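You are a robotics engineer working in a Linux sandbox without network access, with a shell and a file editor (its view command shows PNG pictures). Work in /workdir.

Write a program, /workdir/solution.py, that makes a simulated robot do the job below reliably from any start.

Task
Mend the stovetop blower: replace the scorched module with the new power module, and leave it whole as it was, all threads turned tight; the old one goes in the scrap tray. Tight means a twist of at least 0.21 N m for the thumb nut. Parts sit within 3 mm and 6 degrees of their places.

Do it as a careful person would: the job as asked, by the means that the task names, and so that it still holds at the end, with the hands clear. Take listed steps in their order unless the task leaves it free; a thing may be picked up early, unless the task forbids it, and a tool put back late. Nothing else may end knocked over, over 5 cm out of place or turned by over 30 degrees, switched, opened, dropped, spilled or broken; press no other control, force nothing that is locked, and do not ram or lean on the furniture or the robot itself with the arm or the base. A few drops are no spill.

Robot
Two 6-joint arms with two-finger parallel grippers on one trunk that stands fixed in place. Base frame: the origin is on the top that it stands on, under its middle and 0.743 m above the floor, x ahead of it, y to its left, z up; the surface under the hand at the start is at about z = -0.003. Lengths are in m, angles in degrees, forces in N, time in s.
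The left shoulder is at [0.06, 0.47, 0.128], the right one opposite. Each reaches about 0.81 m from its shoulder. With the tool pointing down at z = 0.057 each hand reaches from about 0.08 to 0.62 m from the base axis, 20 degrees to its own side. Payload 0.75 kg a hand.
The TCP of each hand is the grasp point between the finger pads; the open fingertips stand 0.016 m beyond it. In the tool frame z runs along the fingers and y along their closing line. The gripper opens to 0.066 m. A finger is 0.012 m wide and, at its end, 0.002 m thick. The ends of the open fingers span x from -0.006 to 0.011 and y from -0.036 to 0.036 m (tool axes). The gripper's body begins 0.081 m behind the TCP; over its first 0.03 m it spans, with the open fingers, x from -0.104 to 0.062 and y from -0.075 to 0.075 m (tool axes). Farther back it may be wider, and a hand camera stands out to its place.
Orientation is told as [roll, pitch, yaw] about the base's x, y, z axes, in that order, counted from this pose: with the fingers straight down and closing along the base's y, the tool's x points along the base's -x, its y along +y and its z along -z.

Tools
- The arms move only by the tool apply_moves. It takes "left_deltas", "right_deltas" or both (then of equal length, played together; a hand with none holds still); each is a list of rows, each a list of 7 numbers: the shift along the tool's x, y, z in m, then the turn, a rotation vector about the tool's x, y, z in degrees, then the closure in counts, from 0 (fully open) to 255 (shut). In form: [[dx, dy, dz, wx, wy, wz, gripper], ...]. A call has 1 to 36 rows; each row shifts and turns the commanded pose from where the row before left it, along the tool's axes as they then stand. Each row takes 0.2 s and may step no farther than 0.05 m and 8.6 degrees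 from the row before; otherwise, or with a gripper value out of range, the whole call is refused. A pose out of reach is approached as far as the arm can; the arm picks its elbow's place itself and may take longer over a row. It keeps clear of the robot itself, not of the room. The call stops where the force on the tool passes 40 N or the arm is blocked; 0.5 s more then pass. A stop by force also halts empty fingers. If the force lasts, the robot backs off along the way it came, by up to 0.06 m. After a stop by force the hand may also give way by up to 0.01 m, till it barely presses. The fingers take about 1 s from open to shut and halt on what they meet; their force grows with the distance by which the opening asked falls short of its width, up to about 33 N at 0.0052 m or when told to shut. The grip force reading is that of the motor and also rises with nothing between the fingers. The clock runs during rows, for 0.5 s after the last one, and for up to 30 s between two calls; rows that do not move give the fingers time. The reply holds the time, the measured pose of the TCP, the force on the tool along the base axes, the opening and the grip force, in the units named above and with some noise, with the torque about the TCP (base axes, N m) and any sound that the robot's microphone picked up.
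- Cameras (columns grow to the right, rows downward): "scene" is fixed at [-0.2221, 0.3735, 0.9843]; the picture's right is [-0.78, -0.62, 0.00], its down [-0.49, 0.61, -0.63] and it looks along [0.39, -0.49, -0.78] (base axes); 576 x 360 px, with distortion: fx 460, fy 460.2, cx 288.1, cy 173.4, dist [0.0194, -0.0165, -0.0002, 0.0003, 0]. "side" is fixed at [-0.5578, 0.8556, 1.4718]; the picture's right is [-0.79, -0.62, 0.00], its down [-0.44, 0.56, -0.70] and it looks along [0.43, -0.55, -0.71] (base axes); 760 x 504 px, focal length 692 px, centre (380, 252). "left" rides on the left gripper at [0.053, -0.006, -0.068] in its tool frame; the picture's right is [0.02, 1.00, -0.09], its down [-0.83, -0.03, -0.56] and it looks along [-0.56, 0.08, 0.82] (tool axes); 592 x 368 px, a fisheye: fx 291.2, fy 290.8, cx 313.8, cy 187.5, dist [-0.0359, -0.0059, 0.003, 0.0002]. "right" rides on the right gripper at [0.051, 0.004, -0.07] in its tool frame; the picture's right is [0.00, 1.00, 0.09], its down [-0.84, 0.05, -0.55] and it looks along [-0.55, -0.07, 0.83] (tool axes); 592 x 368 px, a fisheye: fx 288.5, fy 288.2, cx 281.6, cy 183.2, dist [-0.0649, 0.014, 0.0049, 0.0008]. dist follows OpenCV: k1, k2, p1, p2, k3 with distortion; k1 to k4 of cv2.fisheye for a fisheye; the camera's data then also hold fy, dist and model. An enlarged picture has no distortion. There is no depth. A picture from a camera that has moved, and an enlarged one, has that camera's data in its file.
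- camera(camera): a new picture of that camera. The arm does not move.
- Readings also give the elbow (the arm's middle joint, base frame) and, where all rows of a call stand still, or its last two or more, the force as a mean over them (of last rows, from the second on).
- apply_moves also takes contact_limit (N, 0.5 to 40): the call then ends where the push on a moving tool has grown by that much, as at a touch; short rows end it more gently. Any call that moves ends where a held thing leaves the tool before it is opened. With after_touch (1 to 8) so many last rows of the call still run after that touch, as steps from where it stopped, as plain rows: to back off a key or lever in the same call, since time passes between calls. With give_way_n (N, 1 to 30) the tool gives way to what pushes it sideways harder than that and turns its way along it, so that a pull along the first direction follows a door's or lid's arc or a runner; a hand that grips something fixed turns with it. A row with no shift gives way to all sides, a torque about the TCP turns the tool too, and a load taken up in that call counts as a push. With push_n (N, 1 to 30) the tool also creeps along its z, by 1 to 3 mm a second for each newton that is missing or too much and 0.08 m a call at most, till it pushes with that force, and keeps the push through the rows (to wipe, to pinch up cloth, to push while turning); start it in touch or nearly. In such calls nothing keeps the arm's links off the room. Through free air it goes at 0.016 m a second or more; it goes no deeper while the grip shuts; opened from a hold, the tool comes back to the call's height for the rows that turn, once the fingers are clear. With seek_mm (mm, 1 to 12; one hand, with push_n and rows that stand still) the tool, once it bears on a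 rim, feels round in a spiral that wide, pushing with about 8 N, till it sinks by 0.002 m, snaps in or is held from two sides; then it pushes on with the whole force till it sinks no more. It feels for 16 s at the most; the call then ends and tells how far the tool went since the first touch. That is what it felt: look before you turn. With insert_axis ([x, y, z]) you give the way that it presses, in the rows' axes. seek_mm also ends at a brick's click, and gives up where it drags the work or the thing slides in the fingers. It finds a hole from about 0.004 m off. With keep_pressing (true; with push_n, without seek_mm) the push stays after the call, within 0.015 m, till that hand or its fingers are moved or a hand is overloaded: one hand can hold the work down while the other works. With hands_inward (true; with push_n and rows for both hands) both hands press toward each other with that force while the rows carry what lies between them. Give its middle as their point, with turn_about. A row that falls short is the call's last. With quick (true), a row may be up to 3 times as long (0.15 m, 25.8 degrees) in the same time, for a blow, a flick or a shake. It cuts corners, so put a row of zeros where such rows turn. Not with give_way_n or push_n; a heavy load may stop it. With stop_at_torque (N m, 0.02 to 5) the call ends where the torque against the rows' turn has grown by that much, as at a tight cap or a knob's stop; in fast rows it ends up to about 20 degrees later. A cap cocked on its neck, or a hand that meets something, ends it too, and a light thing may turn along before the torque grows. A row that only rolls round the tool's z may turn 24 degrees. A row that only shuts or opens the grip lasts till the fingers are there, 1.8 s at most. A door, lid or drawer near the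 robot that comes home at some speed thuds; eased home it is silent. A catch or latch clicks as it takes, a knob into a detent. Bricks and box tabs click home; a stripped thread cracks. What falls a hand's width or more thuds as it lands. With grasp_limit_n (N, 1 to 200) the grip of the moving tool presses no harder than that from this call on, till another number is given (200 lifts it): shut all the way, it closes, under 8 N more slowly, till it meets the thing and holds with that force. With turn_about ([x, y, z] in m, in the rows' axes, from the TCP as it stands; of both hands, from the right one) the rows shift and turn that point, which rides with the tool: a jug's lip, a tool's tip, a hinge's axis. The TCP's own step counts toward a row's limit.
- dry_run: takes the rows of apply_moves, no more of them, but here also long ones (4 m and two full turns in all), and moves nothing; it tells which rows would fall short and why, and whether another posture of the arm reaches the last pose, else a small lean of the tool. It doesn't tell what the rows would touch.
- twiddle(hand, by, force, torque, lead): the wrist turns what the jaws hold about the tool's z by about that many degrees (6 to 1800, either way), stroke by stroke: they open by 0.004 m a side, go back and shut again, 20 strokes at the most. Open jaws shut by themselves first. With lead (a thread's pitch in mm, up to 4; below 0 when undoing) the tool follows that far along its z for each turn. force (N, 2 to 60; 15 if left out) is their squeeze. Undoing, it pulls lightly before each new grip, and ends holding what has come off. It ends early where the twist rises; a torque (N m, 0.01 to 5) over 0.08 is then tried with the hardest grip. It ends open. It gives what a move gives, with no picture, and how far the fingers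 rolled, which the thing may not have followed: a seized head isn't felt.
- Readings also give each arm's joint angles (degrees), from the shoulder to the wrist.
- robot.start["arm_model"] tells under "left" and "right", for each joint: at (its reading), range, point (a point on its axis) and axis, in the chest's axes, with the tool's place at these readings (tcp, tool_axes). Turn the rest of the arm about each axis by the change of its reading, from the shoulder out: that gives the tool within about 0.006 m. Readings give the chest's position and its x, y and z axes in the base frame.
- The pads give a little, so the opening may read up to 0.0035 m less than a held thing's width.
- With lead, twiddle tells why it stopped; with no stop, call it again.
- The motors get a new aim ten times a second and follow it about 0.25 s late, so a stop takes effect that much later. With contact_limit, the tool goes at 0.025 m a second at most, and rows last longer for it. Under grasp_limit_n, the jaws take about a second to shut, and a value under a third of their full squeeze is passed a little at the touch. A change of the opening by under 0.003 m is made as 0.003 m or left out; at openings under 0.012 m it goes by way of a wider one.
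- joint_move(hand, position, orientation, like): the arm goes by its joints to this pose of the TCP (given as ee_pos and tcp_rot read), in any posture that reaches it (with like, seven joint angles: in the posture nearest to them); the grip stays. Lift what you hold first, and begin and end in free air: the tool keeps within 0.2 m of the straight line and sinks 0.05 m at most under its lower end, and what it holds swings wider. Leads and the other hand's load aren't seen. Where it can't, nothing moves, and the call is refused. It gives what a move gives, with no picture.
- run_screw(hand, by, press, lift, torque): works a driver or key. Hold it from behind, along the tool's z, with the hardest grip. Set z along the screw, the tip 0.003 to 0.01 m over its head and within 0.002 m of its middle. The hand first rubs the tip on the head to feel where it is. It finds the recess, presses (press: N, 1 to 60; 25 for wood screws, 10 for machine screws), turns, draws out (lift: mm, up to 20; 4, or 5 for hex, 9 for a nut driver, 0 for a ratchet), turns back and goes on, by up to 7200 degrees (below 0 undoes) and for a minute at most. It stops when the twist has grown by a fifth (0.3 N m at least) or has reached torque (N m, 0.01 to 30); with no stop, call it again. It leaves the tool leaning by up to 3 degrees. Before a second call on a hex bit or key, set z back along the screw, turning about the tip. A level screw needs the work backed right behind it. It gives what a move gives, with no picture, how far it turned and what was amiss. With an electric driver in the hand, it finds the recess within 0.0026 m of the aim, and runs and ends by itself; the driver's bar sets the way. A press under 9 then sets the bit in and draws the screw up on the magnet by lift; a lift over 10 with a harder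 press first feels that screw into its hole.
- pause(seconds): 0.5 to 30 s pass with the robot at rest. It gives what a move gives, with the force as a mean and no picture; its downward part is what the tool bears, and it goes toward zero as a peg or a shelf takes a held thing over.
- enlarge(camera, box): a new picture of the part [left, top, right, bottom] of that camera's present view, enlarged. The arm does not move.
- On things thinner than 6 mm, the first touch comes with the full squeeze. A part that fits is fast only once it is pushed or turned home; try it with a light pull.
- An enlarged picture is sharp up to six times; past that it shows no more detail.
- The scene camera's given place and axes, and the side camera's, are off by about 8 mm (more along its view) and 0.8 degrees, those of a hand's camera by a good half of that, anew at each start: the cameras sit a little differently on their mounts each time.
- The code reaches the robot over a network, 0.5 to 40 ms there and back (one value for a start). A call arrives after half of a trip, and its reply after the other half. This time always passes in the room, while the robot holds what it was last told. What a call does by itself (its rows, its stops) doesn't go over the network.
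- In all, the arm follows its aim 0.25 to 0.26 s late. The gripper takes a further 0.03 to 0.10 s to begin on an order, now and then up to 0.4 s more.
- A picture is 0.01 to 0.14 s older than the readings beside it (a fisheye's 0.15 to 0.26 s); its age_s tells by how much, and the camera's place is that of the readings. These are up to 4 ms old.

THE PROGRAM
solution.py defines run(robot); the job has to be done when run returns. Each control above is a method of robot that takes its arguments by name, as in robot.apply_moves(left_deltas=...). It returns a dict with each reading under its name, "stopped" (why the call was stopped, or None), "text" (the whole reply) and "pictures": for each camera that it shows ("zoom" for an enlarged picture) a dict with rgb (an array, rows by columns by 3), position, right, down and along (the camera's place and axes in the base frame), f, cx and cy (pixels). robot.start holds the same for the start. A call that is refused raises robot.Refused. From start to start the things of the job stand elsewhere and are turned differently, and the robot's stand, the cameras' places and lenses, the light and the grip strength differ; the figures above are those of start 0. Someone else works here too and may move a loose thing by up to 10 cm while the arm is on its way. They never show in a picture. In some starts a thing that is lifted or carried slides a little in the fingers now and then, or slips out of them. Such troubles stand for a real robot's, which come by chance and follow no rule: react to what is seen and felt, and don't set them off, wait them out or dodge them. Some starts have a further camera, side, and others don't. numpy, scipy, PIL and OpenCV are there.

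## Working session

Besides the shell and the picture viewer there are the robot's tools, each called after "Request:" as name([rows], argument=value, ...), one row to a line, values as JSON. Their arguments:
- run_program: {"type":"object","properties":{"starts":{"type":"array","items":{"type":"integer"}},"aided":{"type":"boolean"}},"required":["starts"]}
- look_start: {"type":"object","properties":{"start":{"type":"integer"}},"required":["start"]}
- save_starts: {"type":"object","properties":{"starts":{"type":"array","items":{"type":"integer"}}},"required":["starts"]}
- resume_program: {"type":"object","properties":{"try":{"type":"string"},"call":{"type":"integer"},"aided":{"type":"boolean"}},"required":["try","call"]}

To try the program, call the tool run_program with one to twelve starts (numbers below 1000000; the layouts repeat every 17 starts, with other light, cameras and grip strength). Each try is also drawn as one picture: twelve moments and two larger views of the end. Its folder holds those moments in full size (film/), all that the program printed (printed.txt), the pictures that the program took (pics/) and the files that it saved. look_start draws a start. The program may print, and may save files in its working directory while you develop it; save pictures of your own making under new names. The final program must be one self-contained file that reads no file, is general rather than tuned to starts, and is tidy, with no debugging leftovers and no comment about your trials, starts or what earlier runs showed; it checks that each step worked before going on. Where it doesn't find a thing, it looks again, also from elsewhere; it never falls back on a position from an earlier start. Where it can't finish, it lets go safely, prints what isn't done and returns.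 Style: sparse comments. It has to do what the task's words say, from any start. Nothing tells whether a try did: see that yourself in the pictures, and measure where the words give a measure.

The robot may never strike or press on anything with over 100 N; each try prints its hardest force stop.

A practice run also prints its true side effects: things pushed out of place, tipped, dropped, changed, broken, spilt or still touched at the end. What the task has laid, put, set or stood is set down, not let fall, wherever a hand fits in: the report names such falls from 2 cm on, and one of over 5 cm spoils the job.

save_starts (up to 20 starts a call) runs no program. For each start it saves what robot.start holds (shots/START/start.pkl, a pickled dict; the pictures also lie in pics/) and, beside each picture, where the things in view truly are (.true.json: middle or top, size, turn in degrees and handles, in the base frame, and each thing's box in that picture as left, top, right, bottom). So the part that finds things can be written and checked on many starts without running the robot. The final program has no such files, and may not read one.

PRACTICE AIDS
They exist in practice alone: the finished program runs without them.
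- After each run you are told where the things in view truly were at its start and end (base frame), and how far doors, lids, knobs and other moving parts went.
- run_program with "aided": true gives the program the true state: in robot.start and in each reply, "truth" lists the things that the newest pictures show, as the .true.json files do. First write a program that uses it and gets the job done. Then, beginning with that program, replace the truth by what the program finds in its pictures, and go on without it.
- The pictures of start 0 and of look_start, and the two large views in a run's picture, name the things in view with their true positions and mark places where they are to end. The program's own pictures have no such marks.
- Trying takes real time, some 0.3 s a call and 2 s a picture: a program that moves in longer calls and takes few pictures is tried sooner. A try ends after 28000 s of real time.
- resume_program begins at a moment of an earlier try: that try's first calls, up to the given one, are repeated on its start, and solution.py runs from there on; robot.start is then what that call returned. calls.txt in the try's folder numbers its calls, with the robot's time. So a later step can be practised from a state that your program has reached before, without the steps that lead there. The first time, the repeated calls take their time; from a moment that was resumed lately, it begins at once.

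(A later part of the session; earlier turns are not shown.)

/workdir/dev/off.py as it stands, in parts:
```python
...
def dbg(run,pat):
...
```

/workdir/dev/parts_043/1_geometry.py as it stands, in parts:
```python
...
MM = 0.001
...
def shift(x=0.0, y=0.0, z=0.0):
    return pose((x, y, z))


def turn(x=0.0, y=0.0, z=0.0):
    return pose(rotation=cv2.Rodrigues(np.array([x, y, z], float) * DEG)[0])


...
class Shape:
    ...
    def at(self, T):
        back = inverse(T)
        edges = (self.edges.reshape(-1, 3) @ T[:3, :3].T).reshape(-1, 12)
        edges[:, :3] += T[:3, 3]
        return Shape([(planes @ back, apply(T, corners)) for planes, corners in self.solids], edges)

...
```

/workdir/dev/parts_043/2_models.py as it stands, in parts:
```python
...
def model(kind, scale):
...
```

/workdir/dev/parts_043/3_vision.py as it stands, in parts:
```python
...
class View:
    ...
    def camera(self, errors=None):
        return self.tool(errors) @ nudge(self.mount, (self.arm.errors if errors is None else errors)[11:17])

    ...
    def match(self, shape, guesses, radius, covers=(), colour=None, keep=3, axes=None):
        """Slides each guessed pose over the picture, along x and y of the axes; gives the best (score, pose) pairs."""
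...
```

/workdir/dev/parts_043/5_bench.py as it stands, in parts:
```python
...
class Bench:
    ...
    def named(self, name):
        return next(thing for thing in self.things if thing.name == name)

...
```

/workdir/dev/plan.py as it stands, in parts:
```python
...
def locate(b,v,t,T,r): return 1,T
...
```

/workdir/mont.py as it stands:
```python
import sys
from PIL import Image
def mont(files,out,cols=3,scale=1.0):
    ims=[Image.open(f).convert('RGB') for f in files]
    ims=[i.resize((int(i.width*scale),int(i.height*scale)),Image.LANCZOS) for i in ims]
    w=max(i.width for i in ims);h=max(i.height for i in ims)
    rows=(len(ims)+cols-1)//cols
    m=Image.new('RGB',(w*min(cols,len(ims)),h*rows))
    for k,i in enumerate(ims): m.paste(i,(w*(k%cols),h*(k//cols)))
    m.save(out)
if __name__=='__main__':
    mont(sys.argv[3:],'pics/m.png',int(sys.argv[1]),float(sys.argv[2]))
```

```bash
cd /workdir; cat > solution.py <<'E'
import cv2
def run(robot):
    print(robot.start["text"])
    for c in ("right","scene"):
        p=robot.camera(camera=c)["pictures"][c];cv2.imwrite(f"x_{c}.png",p["rgb"][...,::-1])
    for c,box in (("scene",[220,150,400,330]),("side",[300,190,460,350]),("left",[300,100,590,360])):
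        try: cv2.imwrite(f"z_{c}.png",robot.enlarge(camera=c,box=box)["pictures"]["zoom"]["rgb"][...,::-1])
        except Exception as e: print(e)
E
```

```text
(no output)
```

Request:
resume_program(try="044_start508", call=273)

```text
start 508: the program ran to its end; ended at 720 s after 5 calls; force stops 0; side effects: sf motor is still touched; picture: runs/045_start508/film.png
truly, at the start (base frame, m): blower foot middle [0.163, -0.01, 0.07], turned -66.0 degrees; power module middle [0.177, 0.148, 0.003], turned 120.0 degrees; copper plate middle [0.163, -0.01, 0.084], turned -66.0 degrees; heat sink middle [0.163, -0.01, 0.105], turned -66.0 degrees; motor bracket middle [0.152, -0.015, 0.141], turned -66.0 degrees; propeller middle [0.127, -0.026, 0.146], turned -66.0 degrees; thumb nut middle [0.145, 0.033, 0.137], turned -66.0 degrees; thumb nut middle [0.182, -0.052, 0.139], turned 33.0 degrees; scrap top [0.196, -0.244, 0.001], turned -96.0 degrees; leaflet middle [0.394, 0.283, 0.129], turned -91.0 degrees; scrap tray middle [0.196, -0.244, 0.009], turned -96.0 degrees
truly, at the end (base frame, m): blower foot middle [0.156, -0.013, 0.07], turned -67.0 degrees; power module middle [0.177, 0.148, 0.003], turned 120.0 degrees; copper plate middle [0.156, -0.014, 0.084], turned -67.0 degrees; heat sink middle [0.156, -0.014, 0.105], turned -67.0 degrees; motor bracket middle [0.061, -0.108, 0.2], turned 167.0 degrees; propeller middle [0.065, -0.084, 0.213], turned 167.0 degrees; thumb nut middle [0.097, -0.201, 0.004], turned -11.0 degrees; thumb nut middle [0.054, -0.244, 0.004], turned 38.0 degrees; scorched module middle [0.156, -0.013, 0.075], turned -67.0 degrees; scrap top [0.196, -0.244, 0.001], turned -96.0 degrees; scrap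 tray middle [0.196, -0.244, 0.009], turned -96.0 degrees; leaflet middle [0.394, 0.283, 0.129], turned -91.0 degrees
clock: 720.1
left_ee_pos: [0.2501, 0.3962, 0.3623]
left_tcp_rot: [-0.9, -0.3, 2.1]
left_force: [1.4, -1.5, -2.4]
left_moment: [-0.04, -0.18, 0.01]
left_finger_gap: 0.066
left_gripper_force: 0.0
left_joint angles: [20.5, -23.6, 0.0, 86.8, 0.9, 116.3, 22.9]
left_elbow: [-0.002, 0.493, 0.4269]
right_ee_pos: [0.0686, -0.11, 0.2058]
right_tcp_rot: [-13.8, -17.9, 84.2]
right_force: [-1.5, 11.7, 2.6]
right_moment: [-0.18, 0.02, -0.06]
right_finger_gap: 0.0239
right_gripper_force: 28.9
right_joint angles: [98.3, -9.0, 0.0, 107.2, -19.0, 68.8, 21.2]
right_elbow: [0.058, -0.4581, 0.4339]
right joints allow a turn about the tool's z of: [150.0, -190.0]
chest position: [-0.0, -0.0, 0.128]
chest axes: [[1.0, 0.0, 0.0], [0.0, 1.0, 0.0], [0.0, 0.0, 1.0]]
```

```bash
cd /workdir; cat > big_ <<'E'
#!/usr/bin/env python3
import glob,re,sys
n=0
for f in sorted(glob.glob('/workdir/runs/'+sys.argv[1]+'/log.txt')):
    C={l.split()[0]:l.split()[1] for l in open(f.replace('log.txt','calls.txt'))}
    for l in open(f):
        m=re.match(r'(\d+)   moved \[([^\]]*)\] \[([^\]]*)\] \[([^\]]*)\]',l)
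        if m:
            n+=1;e=max(abs(float(x)) for x in m[2].split())
            if e>float(sys.argv[2]): print(f.split('/')[-2],m[1],C.get(str(int(m[1])-1)),C.get(m[1]),m[2],'|',m[3],'|',m[4])
print(n)
E
chmod +x big_; ./big_ '0[34]*' 30 | cut -c1-170 | tail -40; grep -h "!!" runs/0[34]*/log.txt | grep -o "passed its limit at [0-9]* N\|blocked\|out of reach" | sort | uniq -c; grep -H "passed its limit" runs/0[34]*/log.txt | grep '!!' | cut -c1-120
```

```text
035_start145 503 1103.8 1107.2 -0.6 -42.1 -13.3 0.9 2.6 -1.0 | 0.6 1.7 41.4 | 0.0 -0.1 3.7 -0.1 -4.2 0.1
036_start36 926 2106.3 2111.8 -45.6 4.0 -4.6 21.9 11.4 -31.6 | 2.2 1.0 1.9 | -2.6 -6.0 4.5 2.3 -2.4 28.7
036_start45 41 86.5 91.3 33.4 0.3 0.0 -18.4 -3.1 28.2 | -1.1 0.5 -0.2 | -10.7 -4.1 0.1 7.9 -0.2 1.8
039_start29 912 2122.9 2127.7 -36.0 -0.9 -3.3 20.0 -8.9 -29.7 | 0.7 -0.8 1.4 | 9.6 -8.1 6.3 -4.3 -3.2 -17.1
039_start29 970 2259.0 2263.8 -34.2 -1.0 -2.2 12.7 -9.9 -27.7 | 2.5 -0.5 1.5 | 10.4 -8.2 6.3 -4.6 -2.9 -16.4
042_start23 371 938.3 940.8 1.6 -21.6 33.2 -1.3 -19.0 0.3 | -1.0 0.7 4.8 | -0.0 5.1 -15.7 -0.1 10.5 -0.2
25684
      2 passed its limit at 116 N
      2 passed its limit at 42 N
      2 passed its limit at 43 N
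      2 passed its limit at 44 N
      4 passed its limit at 48 N
runs/035_start138/log.txt:487 !! stopped in row 14 (right hand): the force on the tool passed its limit at 42 N (the rea
runs/035_start146/log.txt:526 !! stopped in row 11 (left hand): the force on the tool passed its limit at 43 N (the read
runs/036_start47/log.txt:435 !! stopped in row 1 (right hand): the force on the tool passed its limit at 48 N (the readi
runs/036_start47/log.txt:449 !! stopped in row 1 (right hand): the force on the tool passed its limit at 44 N (the readi
runs/036_start47/log.txt:456 !! stopped in row 8 (right hand): the force on the tool passed its limit at 48 N (the readi
runs/044_start508/log.txt:274 !! stopped in row 1 (right hand): the force on the tool passed its limit at 116 N (the rea
```

```bash
cd /workdir; python3 mont.py 3 0.8 runs/045_start508/x_right.png runs/045_start508/z_scene.png runs/045_start508/z_left.png
```

```text
(no output)
```

View /workdir/pics/m.png

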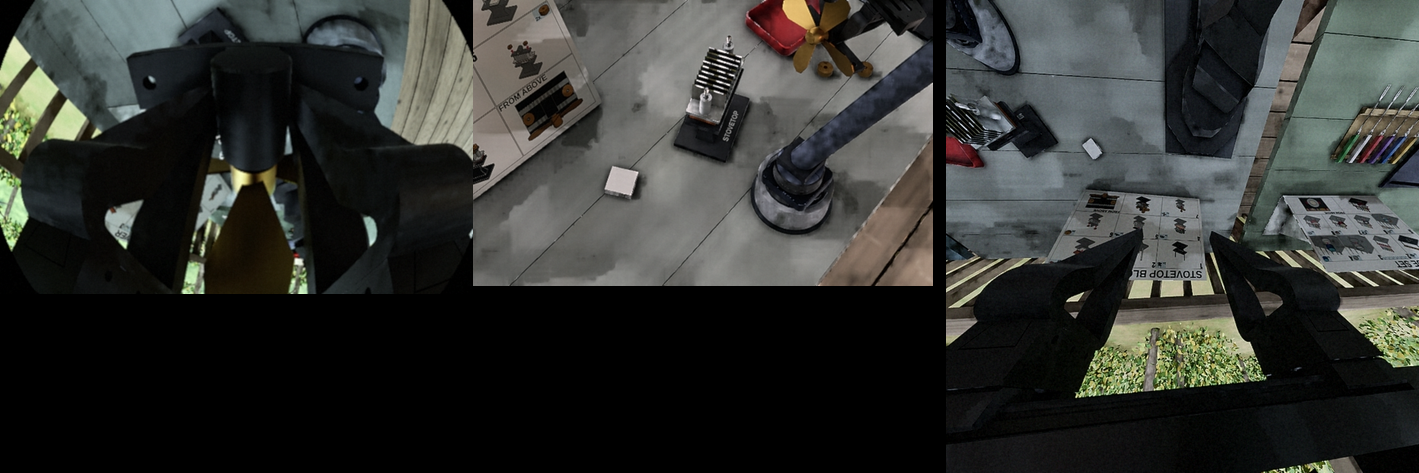

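```bash
cd /workdir; for d in runs/044* runs/043*; do awk '$2>=719.5 && !p {printf "%s(%s) ", $2, prev; p=1} {prev=$2}' $d/calls.txt; done; echo; sed -n '266,275p' runs/044_start508/calls.txt | tr '\n' ';'; echo; grep -h '!!' runs/044*/log.txt | cut -d' ' -f2- | sed 's/[0-9.]\+/N/g' | cut -c1-230 | sort | uniq -c | sort -rn | head; sed -n '/^43[2-5] /p' runs/036_start47/log.txt | cut -c1-170; sed -n '432,436p' runs/036_start47/calls.txt; ls runs/045_start508 runs/044_start508
```

```text
720.5(719.0) 722.9(710.8) 722.1(718.3) 720.1(718.6) 721.5(716.7) 720.5(718.5) 719.5(718.2) 720.5(711.6) 720.1(715.0) 720.0(718.6) 722.3(719.2) 721.0(713.1) 724.0(718.5) 722.9(715.1) 723.4(718.6) 719.5(716.8) 720.8(718.1) 722.5(717.1) 725.0(717.2) 723.3(715.9) 721.8(718.0) 722.6(718.8) 720.0(717.7) 721.1(717.6) 
266 705.2 s enlarge;267 707.4 s apply_moves;268 709.0 s apply_moves;269 710.5 s apply_moves;270 712.1 s apply_moves;271 715.0 s apply_moves;272 715.0 s enlarge;273 720.1 s apply_moves;274 721.0 s apply_moves;275 721.8 s joint_move;
      9 !! None ['heard: thud']
      2 !! stopped in row N (left hand): the held thing left the tool; the commanded pose is now the measured one ['stopped in row N (left hand): the held thing left the tool; the commanded pose is now the measured one']
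      1 !! stopped in row N (right hand): the held thing left the tool; the commanded pose is now the measured one ['stopped in row N (right hand): the held thing left the tool; the commanded pose is now the measured one']
      1 !! stopped in row N (right hand): the force on the tool passed its limit at N N (the readings are from after the stop); the commanded pose is now the measured one ['heard: pop, thud', 'stopped in row N (right hand): the force on t
      1 !! stopped in row N (right hand): the force on the tool changed by as much as was asked; the commanded pose now lies on the row's line, as far along as the tool got ["stopped in row N (right hand): the force on the tool changed by
      1 !! stopped (left hand): the held thing left the tool; the commanded pose is now the measured one ['stopped (left hand): the held thing left the tool; the commanded pose is now the measured one']
432   moved [-1.0 -11.1 -0.1 2.7 0.4 -3.0] [1.0 2.0 5.6] [0.0 1.2 0.0 0.0 0.0 0.0] [-0.8 -9.2 -0.9 0.4 -1.2 -2.7]
433   moved [-0.1 -20.0 -1.0 0.5 1.2 0.4] [2.2 3.9 10.4] [0.0 2.1 0.0 0.0 0.0 0.0] [-1.0 -21.5 -2.0 0.9 -0.0 -2.2]
434   moved [-1.8 -20.6 0.3 2.8 0.5 -3.8] [2.1 3.3 10.2] [0.0 2.1 0.0 0.0 0.0 0.0] [-2.7 -25.5 -1.6 3.6 0.5 -6.0]
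435 !! stopped in row 1 (right hand): the force on the tool passed its limit at 48 N (the readings are from after the stop); the commanded pose is now the measured one ['
432 980.8 s apply_moves
433 982.3 s apply_moves
434 983.8 s apply_moves
435 985.0 s apply_moves
436 986.3 s joint_move
runs/044_start508:
calls.txt
dbg
film
film.png
log.txt
printed.txt
solution.py

runs/045_start508:
calls.txt
film
film.png
pics
printed.txt
solution.py
x_right.png
x_scene.png
z_left.png
z_scene.png
z_side.png
```

```bash
cd /workdir; rm -rf runs/045*/pics; python3 -c "
import numpy as np
R=np.random.default_rng(508*7+44)
for k in range(4):
    r=R.random();print(k,round(r,2),int(R.integers(8,48)) if r<.22 else None)"; awk '$1<274' runs/044_start508/log.txt | grep -E "pull True|closed|INJECT" | cut -c1-60; echo; grep -n "=====\|AGAIN\|INJECT" runs/044_start502/log.txt | tail -9; ./tw '044_start502' | cut -c1-1500 | tail -12
```

```text
0 0.21 36
1 0.59 None
2 0.07 29
3 0.6 None
188 pull True 7.22 0.49
194 INJECT first nut [100.5 -199.2 231.4] 0.00
251 pull True 3.66 0.21
270 closed motor bracket -2.02 [-0.4 0.2 -1.4 -0.1 0.1 0.2]

578:587 INJECT motor bracket [60.8 -244.1 43.9] 21.80
579:587 AGAIN injected
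653:655 ===== put_on second nut 1398 1301
669:672 INJECT second nut [127.7 -65.9 173.1] 0.00
670:672 AGAIN injected
768:764 ===== put_on first nut 1613 1484
909:908 ===== tighten  1973 1806
1368:1406 ===== stand_back  2723 2584
1369:1406 ===== stand_back  2723 2584
   <0.6> 4 5 9 3 7 6 <1.4> 4 4 2 6 7 2 <1.2> 4 4 6 7 6 6 <1.1> =s0
   <-0.1> 6 10 9 10 <0.3> 13 8 12 5 <0.2> 10 11 15 18 13 <0.3> 15 18 19 19 26 <-0.2> =f0
   <0.1> 4 9 9 6 4 7 <0.6> 7 9 3 9 3 8 <0.3> 9 7 7 8 5 4 <0.2> =s0
   <-0.1> 11 13 11 15 14 (0,3,0°) <-0.1> 20 20 23 23 20 <-0.5> 24 27 22 29 31 30 30 <-0.5> 26 34 57 (-1,2,-2°) <-0.7> =f1
   <-1.0> 6 8 8 8 6 6 <0.1> 3 5 5 8 10 8 <-0.1> 7 2 10 8 4 8 <-0.3> =s0
   (0,-4,0°) <-0.3> 7 6 34 59 (-3,6,-3°) <-0.4> =f2
   <-1.1> 7 3 4 5 4 7 <-0.7> 8 5 4 3 7 6 <-1.0> 10 10 9 19 15 21 <-0.9> =s0
   (0,-3,0°) <-0.1> 2 16 47 <-0.6> =f2
   <-1.8> 24 24 28 32 31 30 32 38 <-1.4> =s2
   <-0.3> 10 6 40 57 (-2,3,-2°) <-0.7> =f2
   <-2.1> 37 37 35 <-1.6> =s2
   
```

```bash
cd /workdir; awk '$1>=672 && $1<770' runs/044_start502/log.txt | grep -v "moved\|step\|off centre" | cut -c1-150 | head -50; ./tw '044_start502' | cut -c1-300 | head -22 | tail -14
```

```text
672 INJECT second nut [127.7 -65.9 173.1] 0.00
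672 AGAIN injected
677 confirm second nut 0.27 [122.9 -70.9 164.4]
677 truth False motor bracket [119.0 -11.0 157.0] [125.0 40.0 60.0] mine [121.6 -65.6 160.7] [-0.0 0.0 10.0]
685 confirm second nut 0.33 [176.7 -24.2 -8.6]
685 truth False thumb nut [182.0 -27.0 10.0] [27.0 27.0 16.0] mine [127.7 -65.9 3.0] [0.0 0.0 10.0]
687 confirm second nut 0.35 [176.2 -24.2 -7.8]
687 truth False thumb nut [182.0 -27.0 10.0] [27.0 27.0 16.0] mine [127.7 -65.9 3.0] [0.0 0.0 10.0]
689 confirm second nut 0.15 [168.4 -224.8 -3.4]
689 truth False thumb nut [182.0 -27.0 10.0] [27.0 27.0 16.0] mine [127.7 -65.9 3.0] [0.0 0.0 10.0]
691 confirm second nut 0.50 [169.2 -25.3 2.3]
691 truth False thumb nut [182.0 -27.0 10.0] [27.0 27.0 16.0] mine [127.7 -65.9 3.0] [0.0 0.0 10.0]
693 confirm second nut 0.50 [169.3 -25.0 1.2]
693 truth True thumb nut [182.0 -27.0 10.0] [27.0 27.0 16.0] mine [176.0 -25.8 9.1] [-0.0 6.5 7.6]
693 grip second nut 6.02
693 grip second nut 6.02
694 grip second nut 6.02
696 look second nut 0.54 [0.7 0.1 -1.0 -0.0 -0.4 0.0]
702 closed second nut -1.63 [-0.9 -0.7 -1.2 0.0 -0.3 -0.0]
704 look second nut 0.55 [0.3 -1.2 -1.5 -0.5 -2.7 0.2]
707 look second nut 0.53 [0.1 -0.2 0.3 0.7 0.2 0.0]
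709 touch 3.56 1.29
710 touch 4.60 -3.31
714 look second nut 0.57 [-0.2 -0.1 -2.0 0.3 0.2 -7.8]
714 grip second nut 11.02
715 grip second nut 11.02
718 look second nut 0.58 [0.4 0.4 0.7 0.0 -0.0 -0.8]
726 closed second nut -0.83 [-0.4 0.5 1.2 -0.1 0.2 -0.1]
728 look second nut 0.47 [0.1 0.8 0.4 0.8 -0.3 0.0]
729 look second nut 0.47 [-0.0 0.9 0.2 0.9 -0.1 0.0]
731 look second nut 0.53 [0.0 -0.5 0.6 -1.0 0.1 -0.0]
732 look blower 0.59 [0.6 1.0 -0.9 0.1 0.1 0.1]
742 look second nut 0.56 [-0.2 -0.1 0.2 -0.0 0.2 -0.0]
742 entry 0 0 [4.4 4.4] [-0.6 -1.2 8.8 -0.9 0.3 0.4]
743 touch 6.29 -4.01
744 mounted second nut [-0.1 -1.1 2.6 -1.8 0.5 0.3]
747 look blower 0.58 [-0.5 0.2 -0.3 -0.0 0.1 -0.1]
747 misfit second nut 0.55 [0.0 0.3 2.7 -0.0 -0.1 -0.0]
748 stroke room 80 11.81 39.78 [80.3 11.4 87.2 -0.1 83.3 -42.2]
750 look blower 0.54 [-0.5 -0.5 0.5 -0.1 0.3 0.1]
750 misfit second nut 0.54 [-0.7 -0.2 1.6 0.0 -0.1 -0.0]
760 look blower 0.57 [0.8 -1.3 -0.3 0.0 -0.3 -0.7]
760 misfit second nut 0.56 [-0.0 0.1 2.0 -0.1 -0.1 -0.0]
762 look blower 0.60 [0.2 0.0 -0.4 0.1 -0.1 0.3]
762 misfit second nut 0.59 [-0.3 0.2 1.2 -0.1 -0.1 -0.0]
764 ===== put_on first nut 1613 1484
764 grip first nut 11.03
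765 grip first nut 11.03
767 look first nut 0.57 [0.0 -0.8 0.9 -0.0 0.0 0.5]
## 502
908 tighten 1973: <1.0> 8 6 7 6 <1.0> 9 9 5 6 <0.9> 7 6 10 5 <0.7> 6 6 10 9 <0.3> =f0
   <0.6> 4 5 9 3 7 6 <1.4> 4 4 2 6 7 2 <1.2> 4 4 6 7 6 6 <1.1> =s0
   <-0.1> 6 10 9 10 <0.3> 13 8 12 5 <0.2> 10 11 15 18 13 <0.3> 15 18 19 19 26 <-0.2> =f0
   <0.1> 4 9 9 6 4 7 <0.6> 7 9 3 9 3 8 <0.3> 9 7 7 8 5 4 <0.2> =s0
   <-0.1> 11 13 11 15 14 (0,3,0°) <-0.1> 20 20 23 23 20 <-0.5> 24 27 22 29 31 30 30 <-0.5> 26 34 57 (-1,2,-2°) <-0.7> =f1
   <-1.0> 6 8 8 8 6 6 <0.1> 3 5 5 8 10 8 <-0.1> 7 2 10 8 4 8 <-0.3> =s0
   (0,-4,0°) <-0.3> 7 6 34 59 (-3,6,-3°) <-0.4> =f2
   <-1.1> 7 3 4 5 4 7 <-0.7> 8 5 4 3 7 6 <-1.0> 10 10 9 19 15 21 <-0.9> =s0
   (0,-3,0°) <-0.1> 2 16 47 <-0.6> =f2
   <-1.8> 24 24 28 32 31 30 32 38 <-1.4> =s2
   <-0.3> 10 6 40 57 (-2,3,-2°) <-0.7> =f2
   <-2.1> 37 37 35 <-1.6> =s2
   
```

```bash
cd /workdir; ./sh_ 4 0.6 044_start502:693,696,704,714,718,731,742,0750_misfit,767; ls runs/044_start502/dbg | grep -E "^14[0-9]*_misfit.jpg|^139._misfit.jpg"
```

```text
9
1391_misfit.jpg
1404_misfit.jpg
```

View /workdir/pics/m.png

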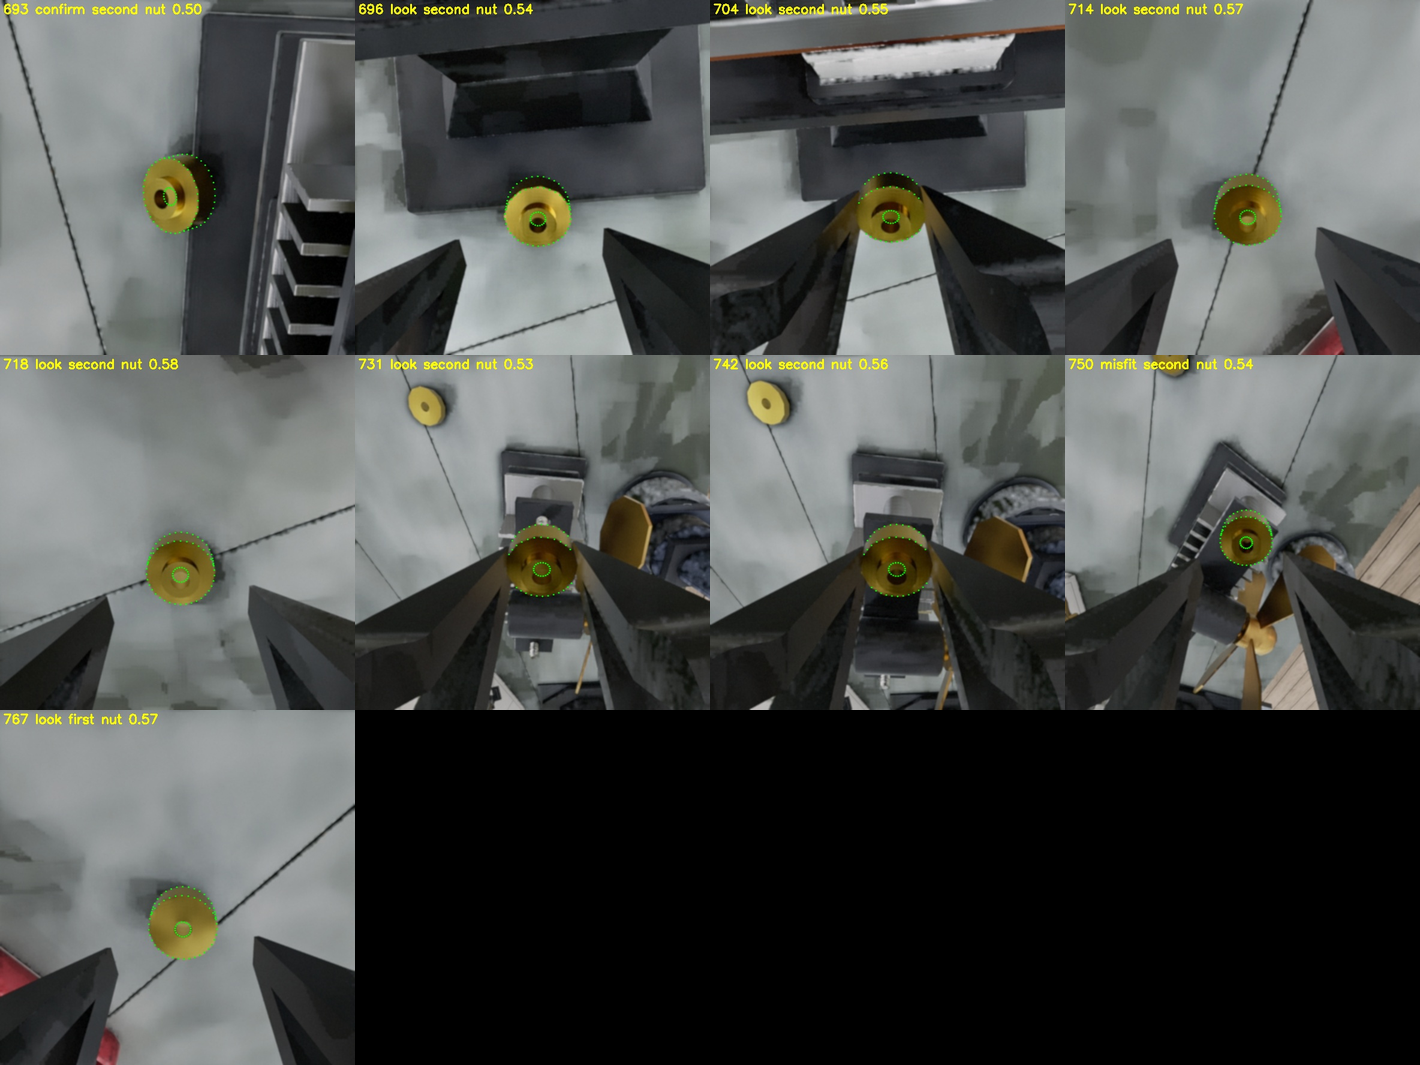

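```bash
cd /workdir/dev; cat > t14.py <<'E'
from off import *
import off
def flips(b,t,T): return [T@shift(z=z*b.scale*MM)@turn(y=180) for z in (15,20)]
def test(run,pats):
  for p in pats:
    for name,J,x in dbg(run,p):
        b=J.bench;v,n,T=x;t=b.named(n)
        if t.kind!='nut' or t.carrier: continue
        t.shape=model('nut',b.scale)
        R=[locate(b,v,t,G,.01) for G in [T]+flips(b,t,T)]
        print(name,round(T[2,2],2),[(round(float(s),2),round((t.shape.at(G).low[2]-b.table)*1e3)) for s,G in R])
test('044_start502',['0691_c','0693_c','0696_l','0714_l','0718_l','0767_l','02*_c','02*_l'])
test('044_start504',['0[12]*_l','0[6-9]*_l'])
test('044_start506',['0[12]*_l','0[12]*_c'])
test('044_start510',['0[12]*_l'])
E
python3 t14.py; grep -h "mounted.*nut" ../runs/0[34]*/log.txt | awk '{print $7}' | sort -n | tr '\n' ' '
```

```text
502:0691_confirm 0.76 [(0.52, 2), (0.24, -1), (0.59, 2)]
502:0693_confirm 0.76 [(0.53, 1), (0.23, -2), (0.62, 1)]
502:0696_look 0.77 [(0.54, 0), (0.63, 0), (0.63, 0)]
502:0714_look 1.0 [(0.58, -5), (0.58, 0), (0.58, 0)]
502:0718_look 1.0 [(0.58, -5), (0.69, 1), (0.68, 0)]
502:0767_look 1.0 [(0.57, 1), (0.4, 6), (0.4, 6)]
502:0205_confirm 1.0 [(0.6, 0), (0.42, 3), (0.43, 5)]
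502:0275_look 1.0 [(0.62, 0), (0.43, 5), (0.45, 6)]
504:0146_look 1.0 [(0.63, 1), (0.44, 5), (0.44, 5)]
504:0215_look 1.0 [(0.66, 1), (0.44, 5), (0.44, 5)]
504:0656_look 1.0 [(0.67, 0), (0.44, 4), (0.44, 5)]
504:0714_look 1.0 [(0.66, 0), (0.43, 4), (0.43, 5)]
504:0716_look 1.0 [(0.68, 0), (0.43, 4), (0.45, 5)]
504:0739_look -1.0 [(0.69, 0), (0.56, -4), (0.57, -4)]
504:0755_look -1.0 [(0.67, 0), (0.55, -4), (0.56, -5)]
504:0758_look -1.0 [(0.66, 0), (0.62, -5), (0.63, -5)]
506:0151_look 1.0 [(0.59, -1), (0.4, 3), (0.41, 4)]
506:0235_look 1.0 [(0.6, -1), (0.42, 4), (0.42, 4)]
510:0150_look 1.0 [(0.64, 1), (0.45, 6), (0.46, 6)]
510:0218_look 1.0 [(0.65, 0), (0.44, 5), (0.44, 6)]
2.6 3.1 3.7 3.7 3.7 3.8 3.9 4.3 4.4 4.4 4.5 4.6 4.8 4.8 4.9 5.1 5.1 5.3 5.3 5.3 5.3 5.3 5.4 5.4 5.4 5.4 5.4 5.6 5.6 5.6 5.7 5.7 5.8 5.8 5.8 5.9 5.9 5.9 5.9 5.9 6.0 6.0 6.0 6.0 6.1 6.1 6.2 6.3 6.4 6.4 6.4 6.5 6.5 6.5 6.6 6.8 6.9 7.0 7.0 7.0 7.1 7.2 7.4 7.4 7.5 7.6 7.7 7.9 8.1 8.2 9.3 
```

```bash
cd /workdir; du -sh .; wc -l dev/parts/*; cat build.sh
```

```text
3.7G	.
  168 dev/parts/1_geometry.py
   72 dev/parts/2_models.py
  193 dev/parts/3_vision.py
  238 dev/parts/4_arm.py
  167 dev/parts/5_bench.py
  120 dev/parts/6_survey.py
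  237 dev/parts/7_look.py
  489 dev/parts/8_work.py
  196 dev/parts/9_nuts.py
  183 dev/parts/z_job.py
 2063 total
#!/bin/bash
# ./build.sh  -> practice build with harness ; ./build.sh final -> clean
cd /workdir; python3 - "$1" <<'P'
import glob,sys,re
s='\n\n\n'.join(open(f).read().strip('\n') for f in sorted(glob.glob('dev/parts/*.py')))+'\n'
if sys.argv[1]=='final': s=re.sub(r'(?m)^\s*note\(.*\n','',s)
else: s+=open('dev/debug.py').read()+(open('dev/'+sys.argv[1]+'.py').read() if sys.argv[1] else '')
compile(s,'solution.py','exec');open('solution.py','w').write(s);print(len(s.split('\n')),'lines')
P
```

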